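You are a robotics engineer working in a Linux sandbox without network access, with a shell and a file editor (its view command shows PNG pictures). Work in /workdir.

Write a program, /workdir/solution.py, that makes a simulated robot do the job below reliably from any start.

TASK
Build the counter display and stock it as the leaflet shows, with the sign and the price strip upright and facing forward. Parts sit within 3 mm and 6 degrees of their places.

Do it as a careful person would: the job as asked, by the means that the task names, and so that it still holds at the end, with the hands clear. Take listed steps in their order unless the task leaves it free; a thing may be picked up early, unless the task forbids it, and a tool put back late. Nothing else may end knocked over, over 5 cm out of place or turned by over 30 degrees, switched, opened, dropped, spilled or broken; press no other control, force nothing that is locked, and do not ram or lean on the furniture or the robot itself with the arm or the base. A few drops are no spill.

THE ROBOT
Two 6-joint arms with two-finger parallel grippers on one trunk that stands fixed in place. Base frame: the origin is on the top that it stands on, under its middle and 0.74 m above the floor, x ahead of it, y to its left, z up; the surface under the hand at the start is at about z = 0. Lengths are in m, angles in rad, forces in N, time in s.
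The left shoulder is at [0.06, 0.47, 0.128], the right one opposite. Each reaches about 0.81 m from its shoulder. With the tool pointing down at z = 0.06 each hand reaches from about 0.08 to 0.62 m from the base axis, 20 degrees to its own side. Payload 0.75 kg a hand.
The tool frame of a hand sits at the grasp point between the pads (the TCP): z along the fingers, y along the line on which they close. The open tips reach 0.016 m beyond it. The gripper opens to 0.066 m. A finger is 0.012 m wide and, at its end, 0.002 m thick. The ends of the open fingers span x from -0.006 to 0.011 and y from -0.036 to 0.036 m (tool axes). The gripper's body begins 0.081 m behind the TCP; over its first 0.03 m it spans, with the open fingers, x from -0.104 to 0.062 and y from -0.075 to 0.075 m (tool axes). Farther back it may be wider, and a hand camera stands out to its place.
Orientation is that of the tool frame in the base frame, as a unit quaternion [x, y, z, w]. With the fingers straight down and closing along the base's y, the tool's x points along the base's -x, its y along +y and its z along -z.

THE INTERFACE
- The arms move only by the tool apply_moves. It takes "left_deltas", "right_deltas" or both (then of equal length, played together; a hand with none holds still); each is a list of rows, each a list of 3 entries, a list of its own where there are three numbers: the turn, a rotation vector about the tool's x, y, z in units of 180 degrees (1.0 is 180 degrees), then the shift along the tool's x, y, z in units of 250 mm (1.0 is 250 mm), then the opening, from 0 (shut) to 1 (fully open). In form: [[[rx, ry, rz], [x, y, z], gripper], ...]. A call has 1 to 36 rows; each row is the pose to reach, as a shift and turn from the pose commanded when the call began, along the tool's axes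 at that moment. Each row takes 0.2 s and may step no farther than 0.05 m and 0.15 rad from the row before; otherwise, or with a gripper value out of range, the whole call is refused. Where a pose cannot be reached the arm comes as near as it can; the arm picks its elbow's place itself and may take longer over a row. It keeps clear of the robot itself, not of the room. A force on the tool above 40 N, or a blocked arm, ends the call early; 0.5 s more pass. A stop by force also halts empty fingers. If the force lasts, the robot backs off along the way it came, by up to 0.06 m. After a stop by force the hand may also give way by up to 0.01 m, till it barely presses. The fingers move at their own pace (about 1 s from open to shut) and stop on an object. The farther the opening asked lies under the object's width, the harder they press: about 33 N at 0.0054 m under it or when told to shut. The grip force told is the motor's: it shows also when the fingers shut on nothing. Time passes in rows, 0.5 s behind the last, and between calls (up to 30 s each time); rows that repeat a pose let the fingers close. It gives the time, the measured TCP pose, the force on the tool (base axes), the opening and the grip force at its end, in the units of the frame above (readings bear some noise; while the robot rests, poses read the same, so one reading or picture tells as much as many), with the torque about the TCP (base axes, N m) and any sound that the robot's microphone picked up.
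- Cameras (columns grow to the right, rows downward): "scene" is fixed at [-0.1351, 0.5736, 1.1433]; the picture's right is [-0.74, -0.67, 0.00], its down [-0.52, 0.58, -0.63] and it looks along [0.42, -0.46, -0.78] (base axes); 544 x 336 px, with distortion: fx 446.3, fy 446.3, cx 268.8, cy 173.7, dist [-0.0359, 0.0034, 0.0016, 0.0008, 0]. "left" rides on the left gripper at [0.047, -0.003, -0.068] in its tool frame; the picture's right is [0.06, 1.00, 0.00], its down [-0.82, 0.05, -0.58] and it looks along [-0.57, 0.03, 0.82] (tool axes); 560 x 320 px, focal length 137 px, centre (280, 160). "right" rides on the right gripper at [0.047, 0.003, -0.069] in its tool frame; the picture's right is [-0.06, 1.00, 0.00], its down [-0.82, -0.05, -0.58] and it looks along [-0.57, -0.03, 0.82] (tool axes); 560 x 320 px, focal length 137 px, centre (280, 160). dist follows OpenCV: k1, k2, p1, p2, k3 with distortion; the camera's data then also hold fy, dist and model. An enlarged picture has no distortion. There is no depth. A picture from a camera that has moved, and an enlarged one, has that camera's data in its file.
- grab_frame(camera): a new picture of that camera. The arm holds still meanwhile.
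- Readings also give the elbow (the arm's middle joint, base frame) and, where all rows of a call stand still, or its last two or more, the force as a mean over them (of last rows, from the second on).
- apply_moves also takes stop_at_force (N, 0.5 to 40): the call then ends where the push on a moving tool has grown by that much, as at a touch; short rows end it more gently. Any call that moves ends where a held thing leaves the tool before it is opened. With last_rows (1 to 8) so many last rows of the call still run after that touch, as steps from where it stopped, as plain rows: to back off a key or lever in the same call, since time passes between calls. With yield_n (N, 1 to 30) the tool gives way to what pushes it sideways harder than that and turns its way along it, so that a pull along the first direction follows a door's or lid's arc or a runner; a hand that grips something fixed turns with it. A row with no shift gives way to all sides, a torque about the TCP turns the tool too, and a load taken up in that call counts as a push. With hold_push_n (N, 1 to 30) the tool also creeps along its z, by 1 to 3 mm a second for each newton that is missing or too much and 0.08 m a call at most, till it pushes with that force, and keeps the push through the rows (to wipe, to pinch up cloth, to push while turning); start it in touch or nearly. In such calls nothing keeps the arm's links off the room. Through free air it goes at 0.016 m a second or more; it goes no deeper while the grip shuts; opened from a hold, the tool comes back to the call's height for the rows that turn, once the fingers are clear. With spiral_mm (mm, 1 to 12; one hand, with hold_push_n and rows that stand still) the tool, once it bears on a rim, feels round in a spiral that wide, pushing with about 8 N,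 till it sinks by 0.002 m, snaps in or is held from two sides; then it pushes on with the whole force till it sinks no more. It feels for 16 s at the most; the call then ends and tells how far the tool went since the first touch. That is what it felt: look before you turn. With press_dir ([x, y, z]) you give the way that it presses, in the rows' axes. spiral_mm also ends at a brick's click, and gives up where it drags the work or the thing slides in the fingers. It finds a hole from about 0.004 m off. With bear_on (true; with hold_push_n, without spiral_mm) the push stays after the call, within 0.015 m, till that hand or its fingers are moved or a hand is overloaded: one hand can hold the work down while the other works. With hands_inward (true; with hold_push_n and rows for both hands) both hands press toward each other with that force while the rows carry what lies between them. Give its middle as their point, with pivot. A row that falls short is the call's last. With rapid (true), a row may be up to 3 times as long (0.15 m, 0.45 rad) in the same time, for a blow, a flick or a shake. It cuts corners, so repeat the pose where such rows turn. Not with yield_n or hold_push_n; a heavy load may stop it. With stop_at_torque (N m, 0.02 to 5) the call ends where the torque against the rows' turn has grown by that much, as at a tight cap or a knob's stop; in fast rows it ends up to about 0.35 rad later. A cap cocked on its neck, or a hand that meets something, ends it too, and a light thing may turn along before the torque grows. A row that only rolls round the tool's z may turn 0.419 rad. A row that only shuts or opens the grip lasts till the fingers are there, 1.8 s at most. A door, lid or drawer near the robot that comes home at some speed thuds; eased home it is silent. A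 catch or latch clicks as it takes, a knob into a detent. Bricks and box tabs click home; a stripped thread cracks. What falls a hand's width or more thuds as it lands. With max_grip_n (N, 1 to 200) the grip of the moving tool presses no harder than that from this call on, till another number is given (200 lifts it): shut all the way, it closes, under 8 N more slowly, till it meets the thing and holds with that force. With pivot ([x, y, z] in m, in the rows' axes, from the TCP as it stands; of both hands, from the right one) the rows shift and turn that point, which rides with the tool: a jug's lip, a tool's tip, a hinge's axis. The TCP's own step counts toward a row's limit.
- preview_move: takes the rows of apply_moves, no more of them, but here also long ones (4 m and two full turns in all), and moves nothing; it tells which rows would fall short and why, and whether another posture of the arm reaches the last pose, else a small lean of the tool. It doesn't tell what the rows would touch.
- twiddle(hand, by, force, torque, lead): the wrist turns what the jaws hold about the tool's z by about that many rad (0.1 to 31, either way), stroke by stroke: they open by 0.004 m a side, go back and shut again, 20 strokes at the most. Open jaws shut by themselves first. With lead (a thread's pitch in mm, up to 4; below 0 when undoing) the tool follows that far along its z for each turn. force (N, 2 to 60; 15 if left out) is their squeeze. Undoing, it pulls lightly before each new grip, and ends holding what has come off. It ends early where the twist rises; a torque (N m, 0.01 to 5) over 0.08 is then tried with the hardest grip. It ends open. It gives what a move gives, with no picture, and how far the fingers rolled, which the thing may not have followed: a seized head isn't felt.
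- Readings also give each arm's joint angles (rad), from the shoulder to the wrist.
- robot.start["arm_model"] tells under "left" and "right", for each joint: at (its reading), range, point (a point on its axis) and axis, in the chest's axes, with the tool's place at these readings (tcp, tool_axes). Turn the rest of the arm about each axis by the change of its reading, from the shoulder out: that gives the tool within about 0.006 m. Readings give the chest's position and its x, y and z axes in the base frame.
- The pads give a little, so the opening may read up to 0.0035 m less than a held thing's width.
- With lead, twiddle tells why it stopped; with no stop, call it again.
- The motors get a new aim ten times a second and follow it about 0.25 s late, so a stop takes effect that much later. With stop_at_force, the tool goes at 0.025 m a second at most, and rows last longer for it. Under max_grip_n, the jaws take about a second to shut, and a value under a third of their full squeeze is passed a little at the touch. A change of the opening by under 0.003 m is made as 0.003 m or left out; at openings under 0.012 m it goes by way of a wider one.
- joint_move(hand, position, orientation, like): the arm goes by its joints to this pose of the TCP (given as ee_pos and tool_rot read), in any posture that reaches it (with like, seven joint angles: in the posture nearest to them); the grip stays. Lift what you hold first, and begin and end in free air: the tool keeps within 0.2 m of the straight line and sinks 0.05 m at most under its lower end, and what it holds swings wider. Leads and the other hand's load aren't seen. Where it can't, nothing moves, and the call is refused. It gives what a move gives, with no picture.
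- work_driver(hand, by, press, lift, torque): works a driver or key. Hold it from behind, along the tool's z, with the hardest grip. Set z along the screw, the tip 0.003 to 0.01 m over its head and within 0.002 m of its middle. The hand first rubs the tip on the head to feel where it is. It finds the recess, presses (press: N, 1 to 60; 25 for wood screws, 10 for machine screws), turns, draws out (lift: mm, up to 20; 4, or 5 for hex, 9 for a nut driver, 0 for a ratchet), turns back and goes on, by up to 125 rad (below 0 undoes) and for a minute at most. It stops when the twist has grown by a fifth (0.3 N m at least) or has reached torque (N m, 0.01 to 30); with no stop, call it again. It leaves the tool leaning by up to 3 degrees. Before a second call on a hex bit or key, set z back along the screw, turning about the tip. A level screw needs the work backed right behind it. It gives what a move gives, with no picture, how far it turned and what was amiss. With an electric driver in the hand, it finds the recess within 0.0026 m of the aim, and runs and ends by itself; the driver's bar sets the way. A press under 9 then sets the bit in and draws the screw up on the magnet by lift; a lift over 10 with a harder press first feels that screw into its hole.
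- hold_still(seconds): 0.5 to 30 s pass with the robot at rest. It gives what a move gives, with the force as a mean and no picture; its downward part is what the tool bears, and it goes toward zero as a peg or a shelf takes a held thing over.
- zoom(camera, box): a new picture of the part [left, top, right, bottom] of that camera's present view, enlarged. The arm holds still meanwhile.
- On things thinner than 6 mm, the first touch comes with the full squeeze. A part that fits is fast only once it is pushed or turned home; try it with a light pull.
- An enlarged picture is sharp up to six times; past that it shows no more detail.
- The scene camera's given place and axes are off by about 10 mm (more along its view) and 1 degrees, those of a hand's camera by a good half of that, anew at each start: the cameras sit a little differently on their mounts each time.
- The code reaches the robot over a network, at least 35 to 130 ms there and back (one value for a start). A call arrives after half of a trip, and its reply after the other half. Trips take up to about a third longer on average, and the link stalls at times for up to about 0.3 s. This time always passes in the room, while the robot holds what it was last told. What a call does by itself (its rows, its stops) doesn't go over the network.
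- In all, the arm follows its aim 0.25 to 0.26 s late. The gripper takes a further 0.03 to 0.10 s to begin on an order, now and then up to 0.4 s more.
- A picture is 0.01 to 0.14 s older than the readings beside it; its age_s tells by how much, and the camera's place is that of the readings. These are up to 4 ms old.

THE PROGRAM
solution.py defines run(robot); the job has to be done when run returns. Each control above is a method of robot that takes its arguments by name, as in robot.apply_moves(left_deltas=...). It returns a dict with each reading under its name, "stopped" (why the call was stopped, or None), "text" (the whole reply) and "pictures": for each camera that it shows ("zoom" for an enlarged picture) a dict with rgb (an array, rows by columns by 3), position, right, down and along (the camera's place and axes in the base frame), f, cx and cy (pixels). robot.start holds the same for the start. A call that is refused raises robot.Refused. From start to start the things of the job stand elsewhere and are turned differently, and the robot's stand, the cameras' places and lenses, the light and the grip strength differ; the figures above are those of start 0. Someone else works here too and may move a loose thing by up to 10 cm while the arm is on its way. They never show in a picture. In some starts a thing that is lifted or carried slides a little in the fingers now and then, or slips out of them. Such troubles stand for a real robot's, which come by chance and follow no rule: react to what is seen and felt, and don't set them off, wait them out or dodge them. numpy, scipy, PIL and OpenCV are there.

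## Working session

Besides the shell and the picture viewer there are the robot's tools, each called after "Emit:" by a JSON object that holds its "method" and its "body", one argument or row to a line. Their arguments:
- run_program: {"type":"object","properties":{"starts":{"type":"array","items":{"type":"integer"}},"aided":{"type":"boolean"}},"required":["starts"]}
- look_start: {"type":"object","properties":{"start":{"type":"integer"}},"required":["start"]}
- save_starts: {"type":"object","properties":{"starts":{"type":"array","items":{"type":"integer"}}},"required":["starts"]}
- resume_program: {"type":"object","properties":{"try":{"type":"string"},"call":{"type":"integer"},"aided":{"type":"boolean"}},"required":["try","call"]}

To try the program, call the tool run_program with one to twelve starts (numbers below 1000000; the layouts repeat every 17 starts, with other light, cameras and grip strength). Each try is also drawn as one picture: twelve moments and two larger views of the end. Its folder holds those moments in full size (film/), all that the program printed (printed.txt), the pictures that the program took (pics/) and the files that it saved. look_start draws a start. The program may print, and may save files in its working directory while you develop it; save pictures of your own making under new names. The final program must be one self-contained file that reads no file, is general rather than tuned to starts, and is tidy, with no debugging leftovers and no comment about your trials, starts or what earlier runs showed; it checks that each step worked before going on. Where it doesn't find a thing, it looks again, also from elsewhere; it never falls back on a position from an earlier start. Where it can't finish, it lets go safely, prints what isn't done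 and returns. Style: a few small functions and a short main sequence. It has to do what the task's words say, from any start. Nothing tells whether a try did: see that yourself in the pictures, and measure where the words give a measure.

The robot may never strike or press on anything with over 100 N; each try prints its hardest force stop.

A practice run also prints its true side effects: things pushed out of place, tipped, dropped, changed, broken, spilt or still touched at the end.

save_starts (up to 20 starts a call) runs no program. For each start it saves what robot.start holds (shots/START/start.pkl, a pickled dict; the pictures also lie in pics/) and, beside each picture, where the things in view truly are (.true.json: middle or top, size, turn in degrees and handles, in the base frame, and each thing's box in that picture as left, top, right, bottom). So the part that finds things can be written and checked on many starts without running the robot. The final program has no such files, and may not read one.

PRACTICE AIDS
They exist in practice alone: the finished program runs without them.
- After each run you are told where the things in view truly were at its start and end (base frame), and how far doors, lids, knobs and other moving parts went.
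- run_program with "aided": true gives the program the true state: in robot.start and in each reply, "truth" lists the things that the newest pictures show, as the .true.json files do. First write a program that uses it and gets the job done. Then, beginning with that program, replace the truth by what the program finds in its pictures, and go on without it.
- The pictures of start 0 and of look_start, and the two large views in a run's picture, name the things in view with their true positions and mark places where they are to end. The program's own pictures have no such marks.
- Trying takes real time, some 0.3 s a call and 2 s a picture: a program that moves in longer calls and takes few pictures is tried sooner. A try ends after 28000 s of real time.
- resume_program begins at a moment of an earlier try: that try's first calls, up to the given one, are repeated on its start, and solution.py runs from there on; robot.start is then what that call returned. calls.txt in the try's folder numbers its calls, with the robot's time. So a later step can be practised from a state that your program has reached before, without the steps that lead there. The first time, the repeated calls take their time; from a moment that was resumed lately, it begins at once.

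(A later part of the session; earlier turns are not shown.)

Emit:
{"method": "run_program", "body": {
  "starts": [1,2,3,4,5,6,7,8,9,10,12,14],
  "aided": true
}}

```text
start 1: the program ran to its end; ended at 1394 s after 800 calls; force stops 0; side effects: none; picture: runs/017_start1/film.png
truly, at the start (base frame, m): stepped side middle [0.351, 0.211, 0.076], turned 0.0 degrees; stepped side middle [0.421, 0.211, 0.076], turned 0.0 degrees; blue header sign middle [0.491, 0.215, 0.047], turned -90.0 degrees; yellow price strip middle [0.291, 0.215, 0.022], turned -90.0 degrees; white step board middle [0.235, -0.365, 0.007], turned 113.0 degrees; green step board middle [0.381, -0.353, 0.007], turned -102.0 degrees; red balm jar middle [0.189, -0.093, 0.017], turned -31.0 degrees; sealed spray middle [0.475, -0.444, 0.039], turned 137.0 degrees; orange balm jar middle [0.517, 0.035, 0.017], turned 65.0 degrees; sealed spray middle [0.515, -0.029, 0.039], turned 50.0 degrees; teal balm jar middle [0.518, -0.101, 0.017], turned -139.0 degrees; sealed spray middle [0.487, -0.371, 0.039], turned -63.0 degrees; purple balm jar middle [0.488, -0.239, 0.017], turned -109.0 degrees; sealed spray middle [0.37, -0.515, 0.039], turned -171.0 degrees; display plinth middle [0.366, -0.07, 0.01], turned -90.0 degrees; spindle middle [0.486, 0.55, 0.048], turned 90.0 degrees
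truly, at the end (base frame, m): stepped side middle [0.387, -0.177, 0.078], turned -88.0 degrees; stepped side middle [0.38, 0.033, 0.078], turned -88.0 degrees; blue header sign middle [0.433, -0.071, 0.153], turned -88.0 degrees; yellow price strip middle [0.307, -0.076, 0.024], turned -88.0 degrees; white step board middle [0.348, -0.073, 0.049], turned 92.0 degrees; green step board middle [0.398, -0.071, 0.089], turned 92.0 degrees; red balm jar middle [0.346, 0.003, 0.064], turned 58.0 degrees; sealed spray middle [0.4, -0.096, 0.126], turned -64.0 degrees; orange balm jar middle [0.347, -0.049, 0.064], turned 140.0 degrees; sealed spray middle [0.396, 0.003, 0.126], turned -52.0 degrees; teal balm jar middle [0.35, -0.097, 0.064], turned 160.0 degrees; sealed spray middle [0.398, -0.046, 0.126], turned 79.0 degrees; purple balm jar middle [0.351, -0.147, 0.064], turned -145.0 degrees; sealed spray middle [0.401, -0.145, 0.126], turned 34.0 degrees; green crossbar middle [0.386, 0.58, 0.008], turned -86.0 degrees; spindle middle [0.486, 0.55, 0.048], turned 90.0 degrees
Trouble: there is no clear way for the right arm

start 2: the program ran to its end; ended at 274 s after 140 calls; force stops 0; side effects: none; picture: runs/017_start2/film.png
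truly, at the start (base frame, m): stepped side middle [0.301, 0.311, 0.076], turned 0.0 degrees; stepped side middle [0.371, 0.311, 0.076], turned 0.0 degrees; blue header sign middle [0.441, 0.315, 0.047], turned -90.0 degrees; yellow price strip middle [0.241, 0.315, 0.022], turned -90.0 degrees; white step board middle [0.254, -0.292, 0.007], turned -98.0 degrees; green step board middle [0.362, -0.247, 0.007], turned -93.0 degrees; red balm jar middle [0.053, -0.268, 0.017], turned 117.0 degrees; sealed spray middle [0.558, -0.013, 0.039], turned 83.0 degrees; orange balm jar middle [0.36, -0.47, 0.017], turned 11.0 degrees; sealed spray middle [0.429, -0.397, 0.039], turned 155.0 degrees; teal balm jar middle [0.086, -0.163, 0.017], turned 97.0 degrees; sealed spray middle [0.151, -0.045, 0.039], turned -164.0 degrees; purple balm jar middle [0.451, -0.216, 0.017], turned 5.0 degrees; sealed spray middle [0.481, 0.037, 0.039], turned -147.0 degrees; display plinth middle [0.316, 0.03, 0.01], turned -90.0 degrees; display leaflet middle [0.594, -0.275, 0.133], turned -89.0 degrees
truly, at the end (base frame, m): stepped side middle [0.326, -0.074, 0.078], turned -90.0 degrees; stepped side middle [0.371, 0.311, 0.076], turned 0.0 degrees; blue header sign middle [0.441, 0.315, 0.047], turned -90.0 degrees; yellow price strip middle [0.241, 0.315, 0.022], turned -90.0 degrees; white step board middle [0.254, -0.292, 0.007], turned -98.0 degrees; green step board middle [0.362, -0.247, 0.007], turned -93.0 degrees; red balm jar middle [0.053, -0.268, 0.017], turned 117.0 degrees; sealed spray middle [0.558, -0.013, 0.039], turned 83.0 degrees; orange balm jar middle [0.36, -0.47, 0.017], turned 11.0 degrees; sealed spray middle [0.429, -0.397, 0.039], turned 155.0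 degrees; teal balm jar middle [0.086, -0.163, 0.017], turned 97.0 degrees; sealed spray middle [0.151, -0.045, 0.039], turned -164.0 degrees; purple balm jar middle [0.451, -0.216, 0.017], turned 5.0 degrees; sealed spray middle [0.481, 0.037, 0.039], turned -147.0 degrees; display plinth middle [0.315, 0.031, 0.01], turned -90.0 degrees; blue coupling middle [0.311, -0.662, 0.008], turned 90.0 degrees
CRASH l
    self.pick(arm, thing, grasp)
    ~~~~~~~~~^^^^^^^^^^^^^^^^^^^
  File "solution.py", line 1048, in pick
    self.travel(arm, raised(thing.T @ grasp.T, CLEAR))
    ~~~~~~~~~~~^^^^^^^^^^^^^^^^^^^^^^^^^^^^^^^^^^^^^^^
  File "solution.py", line 757, in travel
    arm.follow([q for a, b in zip(way, way[1:]) for q in [a, *arm.swing(a, b)]])
    ~~~~~~~~~~^^^^^^^^^^^^^^^^^^^^^^^^^^^^^^^^^^^^^^^^^^^^^^^^^^^^^^^^^^^^^^^^^^
  File "solution.py", line 528, in follow
    self.send(aims + aims[-1:])
    ~~~~~~~~~^^^^^^^^^^^^^^^^^^
  File "solution.py", line 511, in send
    reply = self.robot.apply_moves(**{self.name + '_deltas': rows}, **options)
           ~~~~~~~~~~~~^^
Refused: row 2 steps farther than a row can; nothing moved

start 3: the program ran to its end; ended at 1544 s after 875 calls; force stops 0; side effects: none; picture: runs/017_start3/film.png
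truly, at the start (base frame, m): stepped side middle [0.251, 0.361, 0.076], turned 0.0 degrees; stepped side middle [0.321, 0.361, 0.076], turned 0.0 degrees; blue header sign middle [0.391, 0.365, 0.047], turned -90.0 degrees; yellow price strip middle [0.191, 0.365, 0.022], turned -90.0 degrees; white step board middle [0.04, -0.195, 0.007], turned 101.0 degrees; green step board middle [0.256, -0.2, 0.007], turned -88.0 degrees; red balm jar middle [0.389, -0.008, 0.017], turned 35.0 degrees; sealed spray middle [0.396, 0.182, 0.039], turned -56.0 degrees; orange balm jar middle [0.409, 0.061, 0.017], turned 157.0 degrees; sealed spray middle [0.149, -0.137, 0.039], turned 172.0 degrees; teal balm jar middle [0.376, -0.287, 0.017], turned -30.0 degrees; sealed spray middle [0.381, -0.391, 0.039], turned -71.0 degrees; purple balm jar middle [0.249, -0.374, 0.017], turned -151.0 degrees; sealed spray middle [0.171, -0.214, 0.039], turned -34.0 degrees; display plinth middle [0.266, 0.08, 0.01], turned -90.0 degrees; display leaflet middle [0.533, -0.223, 0.133], turned -90.0 degrees
truly, at the end (base frame, m): stepped side middle [0.278, -0.027, 0.078], turned -90.0 degrees; stepped side middle [0.277, 0.184, 0.078], turned -90.0 degrees; blue header sign middle [0.327, 0.079, 0.153], turned -90.0 degrees; yellow price strip middle [0.202, 0.078, 0.024], turned -90.0 degrees; white step board middle [0.043, -0.197, 0.007], turned 101.0 degrees; green step board middle [0.292, 0.078, 0.089], turned -90.0 degrees; red balm jar middle [0.389, -0.008, 0.017], turned 35.0 degrees; sealed spray middle [0.293, 0.153, 0.126], turned 83.0 degrees; orange balm jar middle [0.409, 0.061, 0.017], turned 157.0 degrees; sealed spray middle [0.293, 0.103, 0.126], turned 38.0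 degrees; teal balm jar middle [0.376, -0.287, 0.017], turned -30.0 degrees; sealed spray middle [0.381, -0.391, 0.039], turned -71.0 degrees; sealed spray middle [0.171, -0.214, 0.039], turned -34.0 degrees; display plinth middle [0.266, 0.079, 0.01], turned -90.0 degrees; spindle middle [0.386, 0.7, 0.048], turned 90.0 degrees; green crossbar middle [0.286, 0.73, 0.008], turned -86.0 degrees
Trouble: neither arm can take the white board to its place
Trouble: neither arm can take the white board to its place
Trouble: the white board does not go in
Trouble: the white board can not be set down as it is held
Trouble: neither arm can take the white board to its place
Trouble: the price strip does not go in
Trouble: the sign does not go in
CRASH l
    self.pick(arm, thing, grasp)
    ~~~~~~~~~^^^^^^^^^^^^^^^^^^^
  File "solution.py", line 1048, in pick
    self.travel(arm, raised(thing.T @ grasp.T, CLEAR))
    ~~~~~~~~~~~^^^^^^^^^^^^^^^^^^^^^^^^^^^^^^^^^^^^^^^
  File "solution.py", line 757, in travel
    arm.follow([q for a, b in zip(way, way[1:]) for q in [a, *arm.swing(a, b)]])
    ~~~~~~~~~~^^^^^^^^^^^^^^^^^^^^^^^^^^^^^^^^^^^^^^^^^^^^^^^^^^^^^^^^^^^^^^^^^^
  File "solution.py", line 528, in follow
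    self.send(aims + aims[-1:])
    ~~~~~~~~~^^^^^^^^^^^^^^^^^^
  File "solution.py", line 511, in send
    reply = self.robot.apply_moves(**{self.name + '_deltas': rows}, **options)
           ~~~~~~~~~~~~^^
Refused: row 2 steps farther than a row can; nothing moved

start 4: the program ran to its end; ended at 1419 s after 689 calls; force stops 0; side effects: none; picture: runs/017_start4/film.png
truly, at the start (base frame, m): stepped side middle [0.351, 0.211, 0.076], turned 0.0 degrees; stepped side middle [0.421, 0.211, 0.076], turned 0.0 degrees; blue header sign middle [0.491, 0.215, 0.047], turned -90.0 degrees; yellow price strip middle [0.291, 0.215, 0.022], turned -90.0 degrees; white step board middle [0.22, -0.371, 0.007], turned 118.0 degrees; green step board middle [0.35, -0.351, 0.007], turned -89.0 degrees; red balm jar middle [0.497, -0.102, 0.017], turned 94.0 degrees; sealed spray middle [0.461, -0.315, 0.039], turned -71.0 degrees; orange balm jar middle [0.561, 0.075, 0.017], turned -52.0 degrees; sealed spray middle [0.162, -0.171, 0.039], turned 55.0 degrees; teal balm jar middle [0.476, -0.538, 0.017], turned 114.0 degrees; sealed spray middle [0.465, -0.372, 0.039], turned 14.0 degrees; purple balm jar middle [0.487, -0.237, 0.017], turned 168.0 degrees; sealed spray middle [0.479, -0.428, 0.039], turned -142.0 degrees; display plinth middle [0.366, -0.07, 0.01], turned -90.0 degrees; display leaflet middle [0.631, -0.42, 0.133], turned -91.0 degrees
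truly, at the end (base frame, m): stepped side middle [0.378, -0.175, 0.078], turned -90.0 degrees; stepped side middle [0.378, 0.035, 0.078], turned -90.0 degrees; blue header sign middle [0.428, -0.07, 0.153], turned -90.0 degrees; yellow price strip middle [0.302, -0.071, 0.024], turned -90.0 degrees; white step board middle [0.166, -0.33, 0.007], turned 118.0 degrees; green step board middle [0.393, -0.07, 0.089], turned -90.0 degrees; red balm jar middle [0.497, -0.102, 0.017], turned 94.0 degrees; sealed spray middle [0.394, -0.045, 0.126], turned -22.0 degrees; orange balm jar middle [0.561, 0.075, 0.017], turned -52.0 degrees; sealed spray middle [0.394, 0.005, 0.126], turned -127.0 degrees; teal balm jar middle [0.476, -0.538, 0.017], turned 114.0 degrees; sealed spray middle [0.393, -0.094, 0.126], turned 154.0 degrees; purple balm jar middle [0.487, -0.237, 0.017], turned 168.0 degrees; sealed spray middle [0.394, -0.145, 0.126], turned -26.0 degrees; green crossbar middle [0.386, 0.58, 0.008], turned -86.0 degrees; white plunger middle [0.296, 0.67, 0.018], turned 90.0 degrees
Trouble: the white board is not where it was
Trouble: the right arm was stopped: out of reach
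Trouble: the right arm was stopped: out of reach
Trouble: the right arm was stopped: out of reach
Trouble: the right arm was stopped: out of reach
Not done: the white board is not in its place.
Not done: the red jar is not in its place.
Not done: the orange jar is not in its place.
Not done: the teal jar is not in its place.
Not done: the purple jar is not in its place.

start 5: the program ran to its end; ended at 293 s after 139 calls; force stops 0; side effects: none; picture: runs/017_start5/film.png
truly, at the start (base frame, m): stepped side middle [0.301, 0.311, 0.076], turned 0.0 degrees; stepped side middle [0.371, 0.311, 0.076], turned 0.0 degrees; blue header sign middle [0.441, 0.315, 0.047], turned -90.0 degrees; yellow price strip middle [0.241, 0.315, 0.022], turned -90.0 degrees; white step board middle [0.228, -0.301, 0.007], turned -77.0 degrees; green step board middle [0.329, -0.25, 0.007], turned -85.0 degrees; red balm jar middle [0.386, -0.446, 0.017], turned 161.0 degrees; sealed spray middle [0.099, 0.021, 0.039], turned 112.0 degrees; orange balm jar middle [0.509, 0.109, 0.017], turned -7.0 degrees; sealed spray middle [0.453, -0.071, 0.039], turned -133.0 degrees; teal balm jar middle [0.128, -0.262, 0.017], turned -40.0 degrees; sealed spray middle [0.487, 0.045, 0.039], turned 16.0 degrees; purple balm jar middle [0.404, -0.266, 0.017], turned -166.0 degrees; sealed spray middle [0.586, 0.052, 0.039], turned -62.0 degrees; display plinth middle [0.316, 0.03, 0.01], turned -90.0 degrees; display leaflet middle [0.549, -0.329, 0.133], turned -88.0 degrees
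truly, at the end (base frame, m): stepped side middle [0.327, -0.075, 0.078], turned -90.0 degrees; stepped side middle [0.371, 0.311, 0.076], turned 0.0 degrees; blue header sign middle [0.441, 0.315, 0.047], turned -90.0 degrees; yellow price strip middle [0.241, 0.315, 0.022], turned -90.0 degrees; white step board middle [0.228, -0.301, 0.007], turned -77.0 degrees; green step board middle [0.329, -0.25, 0.007], turned -85.0 degrees; red balm jar middle [0.386, -0.446, 0.017], turned 161.0 degrees; sealed spray middle [0.099, 0.021, 0.039], turned 112.0 degrees; orange balm jar middle [0.509, 0.109, 0.017], turned -7.0 degrees; sealed spray middle [0.453, -0.071, 0.039], turned -133.0 degrees; teal balm jar middle [0.128, -0.262, 0.017], turned -40.0 degrees; sealed spray middle [0.487, 0.045, 0.039], turned 16.0 degrees; purple balm jar middle [0.404, -0.266, 0.017], turned -166.0 degrees; sealed spray middle [0.586, 0.052, 0.039], turned -62.0 degrees; display plinth middle [0.316, 0.03, 0.01], turned -90.0 degrees; blue coupling middle [0.311, -0.662, 0.008], turned 90.0 degrees
CRASH l
    self.pick(arm, thing, grasp)
    ~~~~~~~~~^^^^^^^^^^^^^^^^^^^
  File "solution.py", line 1048, in pick
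    self.travel(arm, raised(thing.T @ grasp.T, CLEAR))
    ~~~~~~~~~~~^^^^^^^^^^^^^^^^^^^^^^^^^^^^^^^^^^^^^^^
  File "solution.py", line 757, in travel
    arm.follow([q for a, b in zip(way, way[1:]) for q in [a, *arm.swing(a, b)]])
    ~~~~~~~~~~^^^^^^^^^^^^^^^^^^^^^^^^^^^^^^^^^^^^^^^^^^^^^^^^^^^^^^^^^^^^^^^^^^
  File "solution.py", line 528, in follow
    self.send(aims + aims[-1:])
    ~~~~~~~~~^^^^^^^^^^^^^^^^^^
  File "solution.py", line 511, in send
    reply = self.robot.apply_moves(**{self.name + '_deltas': rows}, **options)
           ~~~~~~~~~~~~^^
Refused: row 2 steps farther than a row can; nothing moved

start 6: the program ran to its end; ended at 1284 s after 703 calls; force stops 0; side effects: none; picture: runs/017_start6/film.png
truly, at the start (base frame, m): stepped side middle [0.301, 0.261, 0.076], turned 0.0 degrees; stepped side middle [0.371, 0.261, 0.076], turned 0.0 degrees; blue header sign middle [0.441, 0.265, 0.047], turned -90.0 degrees; yellow price strip middle [0.241, 0.265, 0.022], turned -90.0 degrees; white step board middle [0.217, -0.313, 0.007], turned -84.0 degrees; green step board middle [0.299, -0.329, 0.007], turned -91.0 degrees; red balm jar middle [0.137, -0.053, 0.017], turned 162.0 degrees; sealed spray middle [0.465, 0.024, 0.039], turned -104.0 degrees; orange balm jar middle [0.058, -0.214, 0.017], turned -100.0 degrees; sealed spray middle [0.538, -0.096, 0.039], turned 143.0 degrees; teal balm jar middle [0.435, -0.134, 0.017], turned 154.0 degrees; sealed spray middle [0.356, -0.347, 0.039], turned -4.0 degrees; purple balm jar middle [0.383, -0.248, 0.017], turned -169.0 degrees; sealed spray middle [0.362, -0.437, 0.039], turned 20.0 degrees; display plinth middle [0.316, -0.02, 0.01], turned -90.0 degrees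; display leaflet middle [0.593, -0.349, 0.133], turned -91.0 degrees
truly, at the end (base frame, m): stepped side middle [0.327, -0.125, 0.078], turned -90.0 degrees; stepped side middle [0.326, 0.085, 0.078], turned -90.0 degrees; blue header sign middle [0.376, -0.021, 0.153], turned -90.0 degrees; yellow price strip middle [0.251, -0.02, 0.024], turned -90.0 degrees; white step board middle [0.29, -0.02, 0.049], turned 90.0 degrees; green step board middle [0.34, -0.019, 0.089], turned 90.0 degrees; red balm jar middle [0.29, 0.055, 0.064], turned -106.0 degrees; sealed spray middle [0.34, 0.054, 0.126], turned -27.0 degrees; orange balm jar middle [0.29, 0.006, 0.064], turned 94.0 degrees; sealed spray middle [0.34, 0.006, 0.126], turned 148.0 degrees; teal balm jar middle [0.289, -0.044, 0.064], turned 78.0 degrees; sealed spray middle [0.34, -0.044, 0.126], turned -166.0 degrees; purple balm jar middle [0.289, -0.094, 0.064], turned 32.0 degrees; sealed spray middle [0.339, -0.094, 0.126], turned -149.0 degrees; spindle middle [0.436, 0.6, 0.048], turned 90.0 degrees; green crossbar middle [0.336, 0.63, 0.008], turned -86.0 degrees

start 7: the program ran to its end; ended at 1771 s after 979 calls; force stops 0; side effects: none; picture: runs/017_start7/film.png
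truly, at the start (base frame, m): stepped side middle [0.351, 0.311, 0.076], turned 0.0 degrees; stepped side middle [0.421, 0.311, 0.076], turned 0.0 degrees; blue header sign middle [0.491, 0.315, 0.047], turned -90.0 degrees; yellow price strip middle [0.291, 0.315, 0.022], turned -90.0 degrees; white step board middle [0.137, -0.221, 0.007], turned 65.0 degrees; green step board middle [0.374, -0.309, 0.007], turned -88.0 degrees; red balm jar middle [0.528, -0.024, 0.017], turned 6.0 degrees; sealed spray middle [0.577, 0.051, 0.039], turned -166.0 degrees; orange balm jar middle [0.506, 0.109, 0.017], turned 113.0 degrees; sealed spray middle [0.442, -0.227, 0.039], turned -39.0 degrees; teal balm jar middle [0.455, -0.342, 0.017], turned 174.0 degrees; sealed spray middle [0.156, -0.025, 0.039], turned -103.0 degrees; purple balm jar middle [0.489, -0.166, 0.017], turned -21.0 degrees; sealed spray middle [0.455, -0.287, 0.039], turned -20.0 degrees; display plinth middle [0.366, 0.03, 0.01], turned -90.0 degrees; display leaflet middle [0.646, -0.294, 0.133], turned -89.0 degrees
truly, at the end (base frame, m): stepped side middle [0.385, -0.077, 0.078], turned -90.0 degrees; stepped side middle [0.384, 0.134, 0.078], turned -90.0 degrees; blue header sign middle [0.434, 0.026, 0.153], turned -90.0 degrees; yellow price strip middle [0.31, 0.028, 0.024], turned -89.0 degrees; white step board middle [0.347, 0.028, 0.049], turned -90.0 degrees; green step board middle [0.397, 0.028, 0.089], turned -90.0 degrees; red balm jar middle [0.347, 0.104, 0.064], turned -55.0 degrees; sealed spray middle [0.397, 0.052, 0.126], turned -67.0 degrees; orange balm jar middle [0.347, 0.053, 0.064], turned -112.0 degrees; sealed spray middle [0.397, 0.003, 0.126], turned 15.0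 degrees; teal balm jar middle [0.346, 0.003, 0.064], turned -99.0 degrees; sealed spray middle [0.396, 0.102, 0.126], turned -17.0 degrees; purple balm jar middle [0.347, -0.047, 0.064], turned -52.0 degrees; sealed spray middle [0.398, -0.047, 0.126], turned 134.0 degrees; spindle middle [0.486, 0.65, 0.048], turned 90.0 degrees; blue coupling middle [0.361, -0.662, 0.008], turned 90.0 degrees
Trouble: the white board is not where it was
Trouble: the sign does not go in
Trouble: the sign does not go in
Trouble: the sign or the display is not where it should be

start 8: the program ran to its end; ended at 948 s after 567 calls; force stops 0; side effects: display balm is still touched; display leaflet is still touched; picture: runs/017_start8/film.png
truly, at the start (base frame, m): stepped side middle [0.301, 0.361, 0.076], turned 0.0 degrees; stepped side middle [0.371, 0.361, 0.076], turned 0.0 degrees; blue header sign middle [0.441, 0.365, 0.047], turned -90.0 degrees; yellow price strip middle [0.241, 0.365, 0.022], turned -90.0 degrees; white step board middle [0.124, -0.186, 0.007], turned -38.0 degrees; green step board middle [0.291, -0.21, 0.007], turned -92.0 degrees; red balm jar middle [0.26, -0.368, 0.017], turned -171.0 degrees; sealed spray middle [0.575, 0.062, 0.039], turned 120.0 degrees; orange balm jar middle [0.493, 0.018, 0.017], turned -79.0 degrees; sealed spray middle [0.451, 0.14, 0.039], turned -108.0 degrees; teal balm jar middle [0.355, -0.379, 0.017], turned -12.0 degrees; sealed spray middle [0.422, -0.133, 0.039], turned -179.0 degrees; purple balm jar middle [0.141, 0.129, 0.017], turned -138.0 degrees; sealed spray middle [0.452, -0.336, 0.039], turned 27.0 degrees; display plinth middle [0.316, 0.08, 0.01], turned -90.0 degrees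; display leaflet middle [0.597, -0.247, 0.133], turned -91.0 degrees
truly, at the end (base frame, m): stepped side middle [0.327, -0.025, 0.078], turned -90.0 degrees; stepped side middle [0.327, 0.185, 0.078], turned -90.0 degrees; blue header sign middle [0.377, 0.08, 0.153], turned -90.0 degrees; yellow price strip middle [0.252, 0.081, 0.024], turned -90.0 degrees; white step board middle [0.291, 0.081, 0.049], turned -89.0 degrees; green step board middle [0.34, 0.081, 0.089], turned -90.0 degrees; red balm jar middle [0.29, 0.157, 0.064], turned 51.0 degrees; sealed spray middle [0.34, 0.105, 0.126], turned -128.0 degrees; orange balm jar middle [0.489, 0.019, 0.017], turned -79.0 degrees; sealed spray middle [0.34, 0.157, 0.126], turned -4.0 degrees; teal balm jar middle [0.355, -0.379, 0.017], turned -12.0 degrees; sealed spray middle [0.339, 0.057, 0.126], turned -140.0 degrees; purple balm jar middle [0.141, 0.129, 0.017], turned -138.0 degrees; sealed spray middle [0.34, 0.006, 0.126], turned 165.0 degrees; display plinth middle [0.316, 0.08, 0.01], turned -90.0 degrees; display leaflet middle [0.593, -0.243, 0.133], turned -93.0 degrees
CRASH ng)
    ~~~~~~~~~~~~^^^^^^^
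  File "solution.py", line 1182, in install
    self.pick(arm, thing, grasp)
    ~~~~~~~~~^^^^^^^^^^^^^^^^^^^
  File "solution.py", line 1067, in pick
    arm.go(raised(arm.T, thing.depth + 0.025), 0.01)
    ~~~~~~^^^^^^^^^^^^^^^^^^^^^^^^^^^^^^^^^^^^^^^^^^
  File "solution.py", line 548, in go
    self.follow(self.line(self.T, T, step), free)
    ~~~~~~~~~~~^^^^^^^^^^^^^^^^^^^^^^^^^^^^^^^^^^
  File "solution.py", line 528, in follow
    self.send(aims + aims[-1:])
    ~~~~~~~~~^^^^^^^^^^^^^^^^^^
  File "solution.py", line 511, in send
    reply = self.robot.apply_moves(**{self.name + '_deltas': rows}, **options)
           ~~~~~~~~~~~~^^
Refused: row 1 steps farther than a row can; nothing moved

start 9: the program ran to its end; ended at 1529 s after 832 calls; force stops 0; side effects: none; picture: runs/017_start9/film.png
truly, at the start (base frame, m): stepped side middle [0.351, 0.261, 0.076], turned 0.0 degrees; stepped side middle [0.421, 0.261, 0.076], turned 0.0 degrees; blue header sign middle [0.491, 0.265, 0.047], turned -90.0 degrees; yellow price strip middle [0.291, 0.265, 0.022], turned -90.0 degrees; white step board middle [0.161, -0.248, 0.007], turned -81.0 degrees; green step board middle [0.349, -0.309, 0.007], turned -88.0 degrees; red balm jar middle [0.431, -0.349, 0.017], turned 49.0 degrees; sealed spray middle [0.235, 0.108, 0.039], turned 70.0 degrees; orange balm jar middle [0.483, -0.084, 0.017], turned -64.0 degrees; sealed spray middle [0.253, -0.195, 0.039], turned -111.0 degrees; teal balm jar middle [0.428, -0.265, 0.017], turned -175.0 degrees; sealed spray middle [0.583, -0.048, 0.039], turned 110.0 degrees; purple balm jar middle [0.495, 0.043, 0.017], turned 90.0 degrees; sealed spray middle [0.495, -0.266, 0.039], turned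 52.0 degrees; display plinth middle [0.366, -0.02, 0.01], turned -90.0 degrees; display leaflet middle [0.637, -0.32, 0.133], turned -90.0 degrees
truly, at the end (base frame, m): stepped side middle [0.379, -0.127, 0.078], turned -89.0 degrees; stepped side middle [0.377, 0.083, 0.078], turned -89.0 degrees; blue header sign middle [0.428, -0.023, 0.153], turned -89.0 degrees; yellow price strip middle [0.302, -0.023, 0.024], turned -89.0 degrees; white step board middle [0.343, -0.023, 0.049], turned -89.0 degrees; green step board middle [0.393, -0.023, 0.089], turned 91.0 degrees; red balm jar middle [0.343, 0.051, 0.064], turned -165.0 degrees; sealed spray middle [0.393, 0.052, 0.126], turned -162.0 degrees; orange balm jar middle [0.343, 0.001, 0.064], turned -167.0 degrees; sealed spray middle [0.394, -0.049, 0.126], turned 100.0 degrees; teal balm jar middle [0.344, -0.048, 0.064], turned 125.0 degrees; sealed spray middle [0.393, 0.002, 0.126], turned -159.0 degrees; purple balm jar middle [0.344, -0.099, 0.064], turned -171.0 degrees; sealed spray middle [0.395, -0.098, 0.126], turned 108.0 degrees; green crossbar middle [0.386, 0.63, 0.008], turned -86.0 degrees; spindle middle [0.486, 0.6, 0.048], turned 90.0 degrees
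Trouble: neither arm can take the orange jar to its place
Trouble: the right arm was stopped: stopped in row 5 (right hand): the held thing left the tool; the commanded pose is now the measured one

start 10: the program ran to its end; ended at 1499 s after 756 calls; force stops 0; side effects: none; picture: runs/017_start10/film.png
truly, at the start (base frame, m): stepped side middle [0.301, 0.261, 0.076], turned 0.0 degrees; stepped side middle [0.371, 0.261, 0.076], turned 0.0 degrees; blue header sign middle [0.441, 0.265, 0.047], turned -90.0 degrees; yellow price strip middle [0.241, 0.265, 0.022], turned -90.0 degrees; white step board middle [0.07, -0.284, 0.007], turned 129.0 degrees; green step board middle [0.286, -0.331, 0.007], turned -94.0 degrees; red balm jar middle [0.364, -0.34, 0.017], turned -98.0 degrees; sealed spray middle [0.452, 0.062, 0.039], turned 11.0 degrees; orange balm jar middle [0.124, -0.015, 0.017], turned -15.0 degrees; sealed spray middle [0.515, -0.054, 0.039], turned -19.0 degrees; teal balm jar middle [0.32, -0.504, 0.017], turned -33.0 degrees; sealed spray middle [0.182, -0.05, 0.039], turned -102.0 degrees; purple balm jar middle [0.445, -0.155, 0.017], turned 60.0 degrees; sealed spray middle [0.418, -0.225, 0.039], turned -84.0 degrees; display plinth middle [0.316, -0.02, 0.01], turned -90.0 degrees; display leaflet middle [0.597, -0.347, 0.133], turned -90.0 degrees
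truly, at the end (base frame, m): stepped side middle [0.327, -0.125, 0.078], turned -90.0 degrees; stepped side middle [0.328, 0.085, 0.078], turned -90.0 degrees; blue header sign middle [0.378, -0.022, 0.153], turned -90.0 degrees; yellow price strip middle [0.252, -0.019, 0.024], turned -90.0 degrees; white step board middle [0.07, -0.284, 0.007], turned 129.0 degrees; green step board middle [0.342, -0.02, 0.089], turned -90.0 degrees; red balm jar middle [0.364, -0.34, 0.017], turned -98.0 degrees; sealed spray middle [0.343, 0.054, 0.126], turned 98.0 degrees; orange balm jar middle [0.124, -0.015, 0.017], turned -15.0 degrees; sealed spray middle [0.343, -0.045, 0.126], turned -60.0 degrees; teal balm jar middle [0.32, -0.504, 0.017], turned -33.0 degrees; sealed spray middle [0.343, 0.004, 0.126], turned -177.0 degrees; purple balm jar middle [0.445, -0.155, 0.017], turned 60.0 degrees; sealed spray middle [0.343, -0.096, 0.126], turned -115.0 degrees; spindle middle [0.436, 0.6, 0.048], turned 90.0 degrees; green crossbar middle [0.336, 0.63, 0.008], turned -86.0 degrees
Trouble: the right arm was stopped: out of reach
Trouble: the right arm was stopped: out of reach
Trouble: the right arm was stopped: out of reach
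Trouble: the right arm was stopped: out of reach
Trouble: the right arm was stopped: out of reach
Not done: the white board is not in its place.
Not done: the red jar is not in its place.
Not done: the orange jar is not in its place.
Not done: the teal jar is not in its place.
Not done: the purple jar is not in its place.

start 12: the program ran to its end; ended at 1011 s after 556 calls; force stops 0; side effects: display spray is still touched; picture: runs/017_start12/film.png
truly, at the start (base frame, m): stepped side middle [0.301, 0.261, 0.076], turned 0.0 degrees; stepped side middle [0.371, 0.261, 0.076], turned 0.0 degrees; blue header sign middle [0.441, 0.265, 0.047], turned -90.0 degrees; yellow price strip middle [0.241, 0.265, 0.022], turned -90.0 degrees; white step board middle [0.095, -0.174, 0.007], turned 77.0 degrees; green step board middle [0.306, -0.29, 0.007], turned -87.0 degrees; red balm jar middle [0.404, -0.389, 0.017], turned -2.0 degrees; sealed spray middle [0.498, 0.006, 0.039], turned -83.0 degrees; orange balm jar middle [0.191, 0.058, 0.017], turned -101.0 degrees; sealed spray middle [0.563, 0.032, 0.039], turned 151.0 degrees; teal balm jar middle [0.44, -0.46, 0.017], turned -75.0 degrees; sealed spray middle [0.441, -0.009, 0.039], turned -76.0 degrees; purple balm jar middle [0.43, -0.276, 0.017], turned -15.0 degrees; sealed spray middle [0.227, -0.405, 0.039], turned 69.0 degrees; display plinth middle [0.316, -0.02, 0.01], turned -90.0 degrees; display leaflet middle [0.585, -0.29, 0.133], turned -89.0 degrees
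truly, at the end (base frame, m): stepped side middle [0.329, -0.125, 0.078], turned -89.0 degrees; stepped side middle [0.326, 0.085, 0.078], turned -89.0 degrees; blue header sign middle [0.378, -0.019, 0.153], turned -89.0 degrees; yellow price strip middle [0.252, -0.02, 0.024], turned -89.0 degrees; white step board middle [0.293, -0.02, 0.049], turned -89.0 degrees; green step board middle [0.342, -0.019, 0.089], turned 91.0 degrees; red balm jar middle [0.404, -0.389, 0.017], turned -2.0 degrees; sealed spray middle [0.498, 0.006, 0.039], turned -83.0 degrees; orange balm jar middle [0.191, 0.058, 0.017], turned -101.0 degrees; sealed spray middle [0.563, 0.032, 0.039], turned 151.0 degrees; teal balm jar middle [0.44, -0.46, 0.017], turned -75.0 degrees; sealed spray middle [0.376, 0.034, 0.341], turned -167.0 degrees; purple balm jar middle [0.43, -0.276, 0.017], turned -15.0 degrees; sealed spray middle [0.227, -0.405, 0.039], turned 69.0 degrees; spindle middle [0.436, 0.6, 0.048], turned 90.0 degrees; green crossbar middle [0.336, 0.63, 0.008], turned -86.0 degrees
Trouble: neither arm can take the right side to its place
Trouble: neither arm can take the right side to its place
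Trouble: the white board is not where it was
CRASH ine 1155, in place
    self.travel(arm, front @ front @ raised(spot() @ turn, thing.depth + 0.025) @ inv(thing.local))
    ~~~~~~~~~~~^^^^^^^^^^^^^^^^^^^^^^^^^^^^^^^^^^^^^^^^^^^^^^^^^^^^^^^^^^^^^^^^^^^^^^^^^^^^^^^^^^^^
  File "solution.py", line 757, in travel
    arm.follow([q for a, b in zip(way, way[1:]) for q in [a, *arm.swing(a, b)]])
    ~~~~~~~~~~^^^^^^^^^^^^^^^^^^^^^^^^^^^^^^^^^^^^^^^^^^^^^^^^^^^^^^^^^^^^^^^^^^
  File "solution.py", line 528, in follow
    self.send(aims + aims[-1:])
    ~~~~~~~~~^^^^^^^^^^^^^^^^^^
  File "solution.py", line 511, in send
    reply = self.robot.apply_moves(**{self.name + '_deltas': rows}, **options)
           ~~~~~~~~~~~~^^
Refused: row 7 steps farther than a row can; nothing moved

start 14: the program ran to its end; ended at 881 s after 484 calls; force stops 0; side effects: display spray is still touched; picture: runs/017_start14/film.png
truly, at the start (base frame, m): stepped side middle [0.351, 0.311, 0.076], turned 0.0 degrees; stepped side middle [0.421, 0.311, 0.076], turned 0.0 degrees; blue header sign middle [0.491, 0.315, 0.047], turned -90.0 degrees; yellow price strip middle [0.291, 0.315, 0.022], turned -90.0 degrees; white step board middle [0.23, -0.275, 0.007], turned -93.0 degrees; green step board middle [0.142, -0.189, 0.007], turned 89.0 degrees; red balm jar middle [0.375, -0.226, 0.017], turned -10.0 degrees; sealed spray middle [0.316, -0.168, 0.039], turned -6.0 degrees; orange balm jar middle [0.312, -0.331, 0.017], turned -121.0 degrees; sealed spray middle [0.514, 0.113, 0.039], turned -46.0 degrees; teal balm jar middle [0.383, -0.364, 0.017], turned 81.0 degrees; sealed spray middle [0.509, 0.043, 0.039], turned 106.0 degrees; purple balm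 jar middle [0.431, -0.15, 0.017], turned 70.0 degrees; sealed spray middle [0.455, -0.235, 0.039], turned 121.0 degrees; display plinth middle [0.366, 0.03, 0.01], turned -90.0 degrees; display leaflet middle [0.641, -0.295, 0.133], turned -89.0 degrees
truly, at the end (base frame, m): stepped side middle [0.377, -0.075, 0.078], turned -90.0 degrees; stepped side middle [0.377, 0.135, 0.078], turned -90.0 degrees; blue header sign middle [0.427, 0.029, 0.153], turned -90.0 degrees; yellow price strip middle [0.301, 0.031, 0.024], turned -90.0 degrees; white step board middle [0.342, 0.03, 0.049], turned -90.0 degrees; green step board middle [0.391, 0.03, 0.089], turned 90.0 degrees; red balm jar middle [0.375, -0.226, 0.017], turned -10.0 degrees; sealed spray middle [0.391, 0.006, 0.126], turned 72.0 degrees; orange balm jar middle [0.312, -0.331, 0.017], turned -121.0 degrees; sealed spray middle [0.39, 0.104, 0.126], turned 36.0 degrees; teal balm jar middle [0.383, -0.364, 0.017], turned 81.0 degrees; sealed spray middle [0.391, 0.054, 0.126], turned -116.0 degrees; purple balm jar middle [0.431, -0.15, 0.017], turned 70.0 degrees; sealed spray middle [0.456, -0.234, 0.073], turned 121.0 degrees; display leaflet middle [0.641, -0.295, 0.133], turned -89.0 degrees; display plinth middle [0.366, 0.03, 0.01], turned -90.0 degrees
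Trouble: the green board is not where it was
CRASH ne 1155, in place
    self.travel(arm, front @ front @ raised(spot() @ turn, thing.depth + 0.025) @ inv(thing.local))
    ~~~~~~~~~~~^^^^^^^^^^^^^^^^^^^^^^^^^^^^^^^^^^^^^^^^^^^^^^^^^^^^^^^^^^^^^^^^^^^^^^^^^^^^^^^^^^^^
  File "solution.py", line 757, in travel
    arm.follow([q for a, b in zip(way, way[1:]) for q in [a, *arm.swing(a, b)]])
    ~~~~~~~~~~^^^^^^^^^^^^^^^^^^^^^^^^^^^^^^^^^^^^^^^^^^^^^^^^^^^^^^^^^^^^^^^^^^
  File "solution.py", line 528, in follow
    self.send(aims + aims[-1:])
    ~~~~~~~~~^^^^^^^^^^^^^^^^^^
  File "solution.py", line 511, in send
    reply = self.robot.apply_moves(**{self.name + '_deltas': rows}, **options)
           ~~~~~~~~~~~~^^
Refused: row 28 steps farther than a row can; nothing moved
```

```bash
cd /workdir && for s in 2 5 8 12 14; do echo "=== $s"; grep -v '#0\|#1\|seek\|  at \|truth\|  off\|^ *[0-9]* cal' runs/017_start$s/log.txt | grep -v '^ \+File\|^    \|~~~' | tail -12 | cut -c1-220; tail -3 runs/017_start$s/calls.txt | cut -c1-400; done
```

```text
=== 2
 202   held 0 [1.8 -0.1 1.9 | -0.4 -1.0 -0.1] right side 0.81  plinth 0.75 [-0.8 -0.6 -0.0 | 0.0 -0.0 0.1]
 202 heights 23.9 24.8 [1.2 -0.1 24.3 | -0.5 -0.6 0.1]
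 205 peck [0.1 -4.0 2.2 | -0.8 -0.0 -0.6] [1.0 -2.0 -0.6 | -0.5 -0.8 0.2]
 206 peck [-2.4 -1.4 1.2 | -0.0 0.3 0.2] [-2.6 -0.2 -1.6 | -0.3 0.3 0.0]
 208 peck [-0.7 -0.9 0.4 | 0.2 0.2 -0.1] [0.8 0.6 -2.9 | -0.1 0.0 0.2]
 215   held 0 [-0.4 0.3 -2.0 | 0.7 0.7 0.5] right side 0.85  plinth 0.70 [-0.5 1.6 0.0 | -0.0 0.0 -0.0]
 215 heights -2.4 -1.8 [0.1 -0.2 -2.1 | 0.9 0.3 0.5]
 224 left 0.86 [-0.2 -0.3 -2.1 | 0.1 0.3 0.3]
 225 == left side left 0.0 direct 0.0 tilt 0 [ 8.  0. 60.] None
 235 CRASH l
Refused: row 2 steps farther than a row can; nothing moved

137 266.5 s zoom
138 271.9 s apply_moves
139 272.7 s joint_move
=== 5
 263   held 0 [1.8 0.8 2.7 | 0.3 -0.5 0.1] right side 0.74  plinth 0.79 [0.4 -0.7 0.0 | -0.0 0.0 -0.0]
 263 heights 25.6 26.1 [0.5 0.7 25.8 | -0.1 -0.3 -0.1]
 266 peck [-1.2 -0.6 3.4 | -0.2 0.1 0.1] [1.0 -0.9 0.3 | -0.2 -0.1 -0.0]
 269 peck [-1.0 0.4 4.0 | 0.1 0.3 0.1] [0.0 -1.8 0.9 | -0.5 -0.0 -0.0]
 271 peck [-0.1 0.0 7.0 | -0.1 -0.2 0.1] [0.1 0.6 -3.1 | -0.1 -0.0 0.1]
 275   held 0 [-0.2 -0.1 -0.8 | 0.1 0.2 0.1] right side 0.73  plinth 0.55 [0.1 0.5 0.0 | -0.0 0.0 0.0]
 275 heights 0.1 0.4 [0.5 -0.3 0.3 | -0.1 0.2 0.2]
 281 left 0.85 [0.6 -0.1 0.3 | 0.2 0.2 0.2]
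 282 == left side left 0.0 direct 0.0 tilt 0 [ 8.  0. 60.] None
 287 CRASH l
Refused: row 2 steps farther than a row can; nothing moved

136 285.9 s zoom
137 291.4 s apply_moves
138 292.3 s joint_move
=== 8
 975 peck [0.4 -0.1 1.2 | -0.0 -0.3 -0.0] [-1.9 -0.6 0.6 | -0.3 0.6 -0.0]
 977 peck [-0.3 0.4 2.9 | 0.0 -0.1 -0.1] [-0.8 1.1 -4.5 | -0.0 0.1 -0.4]
 983   held 0 [0.7 0.5 -0.2 | 0.3 -0.7 0.0] red jar 0.86  plinth 0.61 [-0.4 0.3 -0.0 | -0.0 -0.0 -0.0] right side 0.58  left side 0.86  white board 0.85  green board 0.91  price strip 1.00  sign 0.58 
 983 heights 0.4 0.9 [0.4 -0.4 0.6 | 0.2 -0.8 -0.0]
 991 left 0.91 [-0.3 0.1 0.5 | -0.9 -0.3 0.6]
 993 == orange jar right 1.43 direct 1.43 tilt -30 [ 0.  0. 25.] None
1011 pick look 0.98 [-0.3 -1.0 0.5 | -0.0 0.0 0.0]
1012 pick look 0.98 [0.1 0.1 0.2 | -0.0 0.0 -0.0]
1016 grip 0.0333 [8.9 -3.1 -2.7 | -0.2 0.7 -0.8]
1016 CRASH ng)
Refused: row 1 steps farther than a row can; nothing moved

564 946.1 s apply_moves
565 947.0 s apply_moves
566 948.2 s apply_moves
=== 12
 953 peck [0.5 0.6 0.6 | 0.3 0.0 -0.1] [-0.5 0.4 -4.1 | 0.2 0.1 0.1]
 958   held 0 [0.1 -0.7 -0.4 | 0.1 -0.1 0.0] sign 0.95  plinth 0.58 [-0.7 -0.3 -0.0 | 0.0 0.0 0.1] right side 0.74  left side 0.80  white board 0.91  green board 0.81  price strip 0.25 
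 958 heights -0.2 1.0 [0.7 0.0 0.4 | -0.3 -0.2 -0.0]
 965 left 0.94 [0.9 -0.3 0.4 | 0.1 -0.2 -0.0]
 967 == spray right 3.21 direct 3.21 tilt 40 [ 0.  0. 28.] None
 979 pick look 0.55 [-0.5 0.8 0.3 | 0.0 0.1 -1.7]
 980 pick look 0.61 [-0.5 -0.1 -0.2 | 0.0 0.0 -0.7]
 983 grip 0.0289 [0.2 0.2 -0.8 | -0.2 0.4 -0.3]
 985   held 0 [1.3 -0.0 1.1 | -0.1 1.8 0.1] spray 0.64 
 993 CRASH ine 1155, in place
Refused: row 7 steps farther than a row can; nothing moved

553 1002.1 s apply_moves
554 1002.2 s zoom
555 1010.9 s apply_moves
=== 14
 835 peck [0.2 0.2 3.6 | 0.1 -0.2 0.0] [0.3 -0.8 -5.7 | 0.1 0.0 0.4]
 846   held 0 [-0.7 -0.1 0.3 | -0.5 0.6 0.0] spray 0.75  plinth 0.61 [0.3 -0.2 -0.0 | 0.0 -0.0 0.0] right side 0.83  left side 0.77  white board 0.93  green board 0.85  price strip 0.98  sign 0.96 
 846 heights 0.3 0.7 [-0.6 -0.9 0.5 | -0.7 0.7 0.2]
 862 left 0.85 [0.3 1.3 0.4 | 0.6 0.1 0.6]
 866 == spray right 0.32 direct 0.32 tilt -30 [ 0.  0. 28.] None
 879 pick look 0.91 [0.4 -0.4 -0.3 | -0.0 0.0 0.2]
 881 pick look 0.83 [-0.3 0.2 -0.2 | -0.0 0.0 0.0]
 883 grip 0.0285 [-1.0 0.3 1.2 | 0.1 0.0 -0.1]
 885   held 0 [0.6 0.8 -1.6 | 0.7 -0.3 0.0] spray 0.79 
 886 CRASH ne 1155, in place
Refused: row 28 steps farther than a row can; nothing moved

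481 878.5 s apply_moves
482 880.1 s apply_moves
483 880.2 s zoom
```

```bash
cd /workdir && cat > lg.sh <<'E'
#!/bin/bash
# lg.sh run_start pattern-from [n]
grep -v '#0\|#1\|seek\|  at \|truth\|  off\|^ *[0-9]* cal' runs/$1/log.txt | grep -A${3:-30} -m1 -- "$2" | cut -c1-${4:-200}
E
chmod +x lg.sh; echo "== 4"; ./lg.sh 017_start4 "== white" 22 ; echo "== 10"; ./lg.sh 017_start10 "== white" 10; grep -A14 -m1 "  at right side" runs/017_start10/log.txt
```

```text
== 4
 355 == white board right 0.11 direct 0.11 tilt 0 [ 0.  0. 10.] None
 369 pick look 0.03 [-0.0 3.4 0.0 | 0.0 0.0 -2.9]
 369 Trouble: the white board is not where it was
 456   leaflet [ 0.17  -0.353]
 457 == white board right 0.17 direct 0.17 tilt 0 [ 0.  0. 10.] None
 470 pick look 1.0 [-1.1 0.3 0.7 | 0.2 0.0 -0.2]
 471 ! ["row 3 (row 3: the arm would meet the robot's body; short by 0.003 m and 0.0 rad)"] [ 0.92  -0.386  2.613 -0.082  0.939  1.948] [ 0.922 -0.371  2.619 -0.083  0.919  1.954]
 471 Trouble: the right arm was stopped: out of reach
 569   leaflet [ 0.168 -0.355]
 569 == white board right 0.08 direct 0.08 tilt 0 [ 0.  0. 10.] None
 583 pick look 1.0 [-2.1 0.0 0.1 | 0.1 -0.0 -0.3]
 584 pick look 1.0 [-0.1 -0.0 -0.1 | 0.1 -0.0 -0.0]
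 585 ! ["row 1 (row 1: the arm would meet the robot's body; short by 0.007 m and 0.0 rad)"] [ 0.929 -0.386  2.618 -0.084  0.929  1.953] [ 0.923 -0.296  2.659 -0.093  0.806  1.956]
 585 Trouble: the right arm was stopped: out of reach
 669   leaflet [ 0.168 -0.355]
 670 == white board right 0.11 direct 0.11 tilt 0 [ 0.  0. 10.] None
 685 pick look 1.0 [-1.7 0.7 0.3 | 0.1 -0.0 -0.2]
 686 ! ["row 3 (row 3: the arm would meet the robot's body; short by 0.003 m and 0.0 rad)"] [ 0.921 -0.389  2.615 -0.085  0.939  1.953] [ 0.922 -0.374  2.621 -0.084  0.918  1.957]
 686 Trouble: the right arm was stopped: out of reach
 779   leaflet [ 0.171 -0.36 ]
 780 == white board right 0.14 direct 0.14 tilt 0 [ 0.  0. 10.] None
 791 pick look 1.0 [-1.2 0.3 0.5 | 0.2 -0.0 -0.2]
 792 pick look 1.0 [-0.1 0.0 0.1 | 0.1 -0.0 -0.0]
== 10
 391 == white board right 0.59 direct 0.59 tilt -15 [ 0.  0. 11.] None
 398 ! ["row 32 (row 32: the arm would meet the robot's body; short by 0.012 m and 0.07 rad)"] [ 1.017 -0.45   2.588 -0.271  1.141  1.799] [ 0.964 -0.551  2.572  0.156  1.177  1.757]
 398 Trouble: the right arm was stopped: out of reach
 494   leaflet [ 0.188 -0.327]
 494 == white board right 0.74 direct 0.74 tilt -15 [ 0.  0. 11.] None
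 508 pick look 0.97 [-1.6 -0.1 1.0 | 0.0 -0.0 0.0]
 509 pick look 0.96 [-0.0 0.1 0.1 | 0.0 -0.0 0.0]
 509 ! ["row 2 (row 2: the arm would meet the robot's body; short by 0.006 m and 0.0 rad)"] [ 1.232 -0.417  2.756  0.351  0.71   1.892] [ 1.234 -0.387  2.774  0.375  0.665  1.861]
 509 Trouble: the right arm was stopped: out of reach
 590   leaflet [ 0.184 -0.328]
 590 == white board right 0.55 direct 0.55 tilt -15 [ 0.  0. 11.] None
 223   at right side (array([-0.015,  0.282,  0.076]), 'up 1.00')
 223   at left side (array([0.055, 0.282, 0.076]), 'up 1.00')
 223   at white board (array([-0.247, -0.265,  0.007]), 'up 1.00')
 223   at green board (array([-0.031, -0.312,  0.008]), 'up 1.00')
 223   at price strip (array([-0.075,  0.285,  0.022]), 'up 1.00')
 223   at sign (array([0.126, 0.287, 0.047]), 'up 1.00')
 223   at spray (array([0.137, 0.083, 0.039]), 'up 1.00')
 223   at spray (array([-0.135, -0.03 ,  0.038]), 'up 1.00')
 223   at spray (array([ 0.199, -0.034,  0.039]), 'up 1.00')
 223   at spray (array([ 0.103, -0.205,  0.039]), 'up 1.00')
 223   at red jar (array([ 0.048, -0.321,  0.017]), 'up 1.00')
 223   at orange jar (array([-0.193,  0.005,  0.016]), 'up 1.00')
 223   at teal jar (array([ 0.003, -0.487,  0.017]), 'up 1.00')
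 223   at purple jar (array([ 0.129, -0.135,  0.017]), 'up 1.00')
 223   leaflet [ 0.184 -0.328]
```

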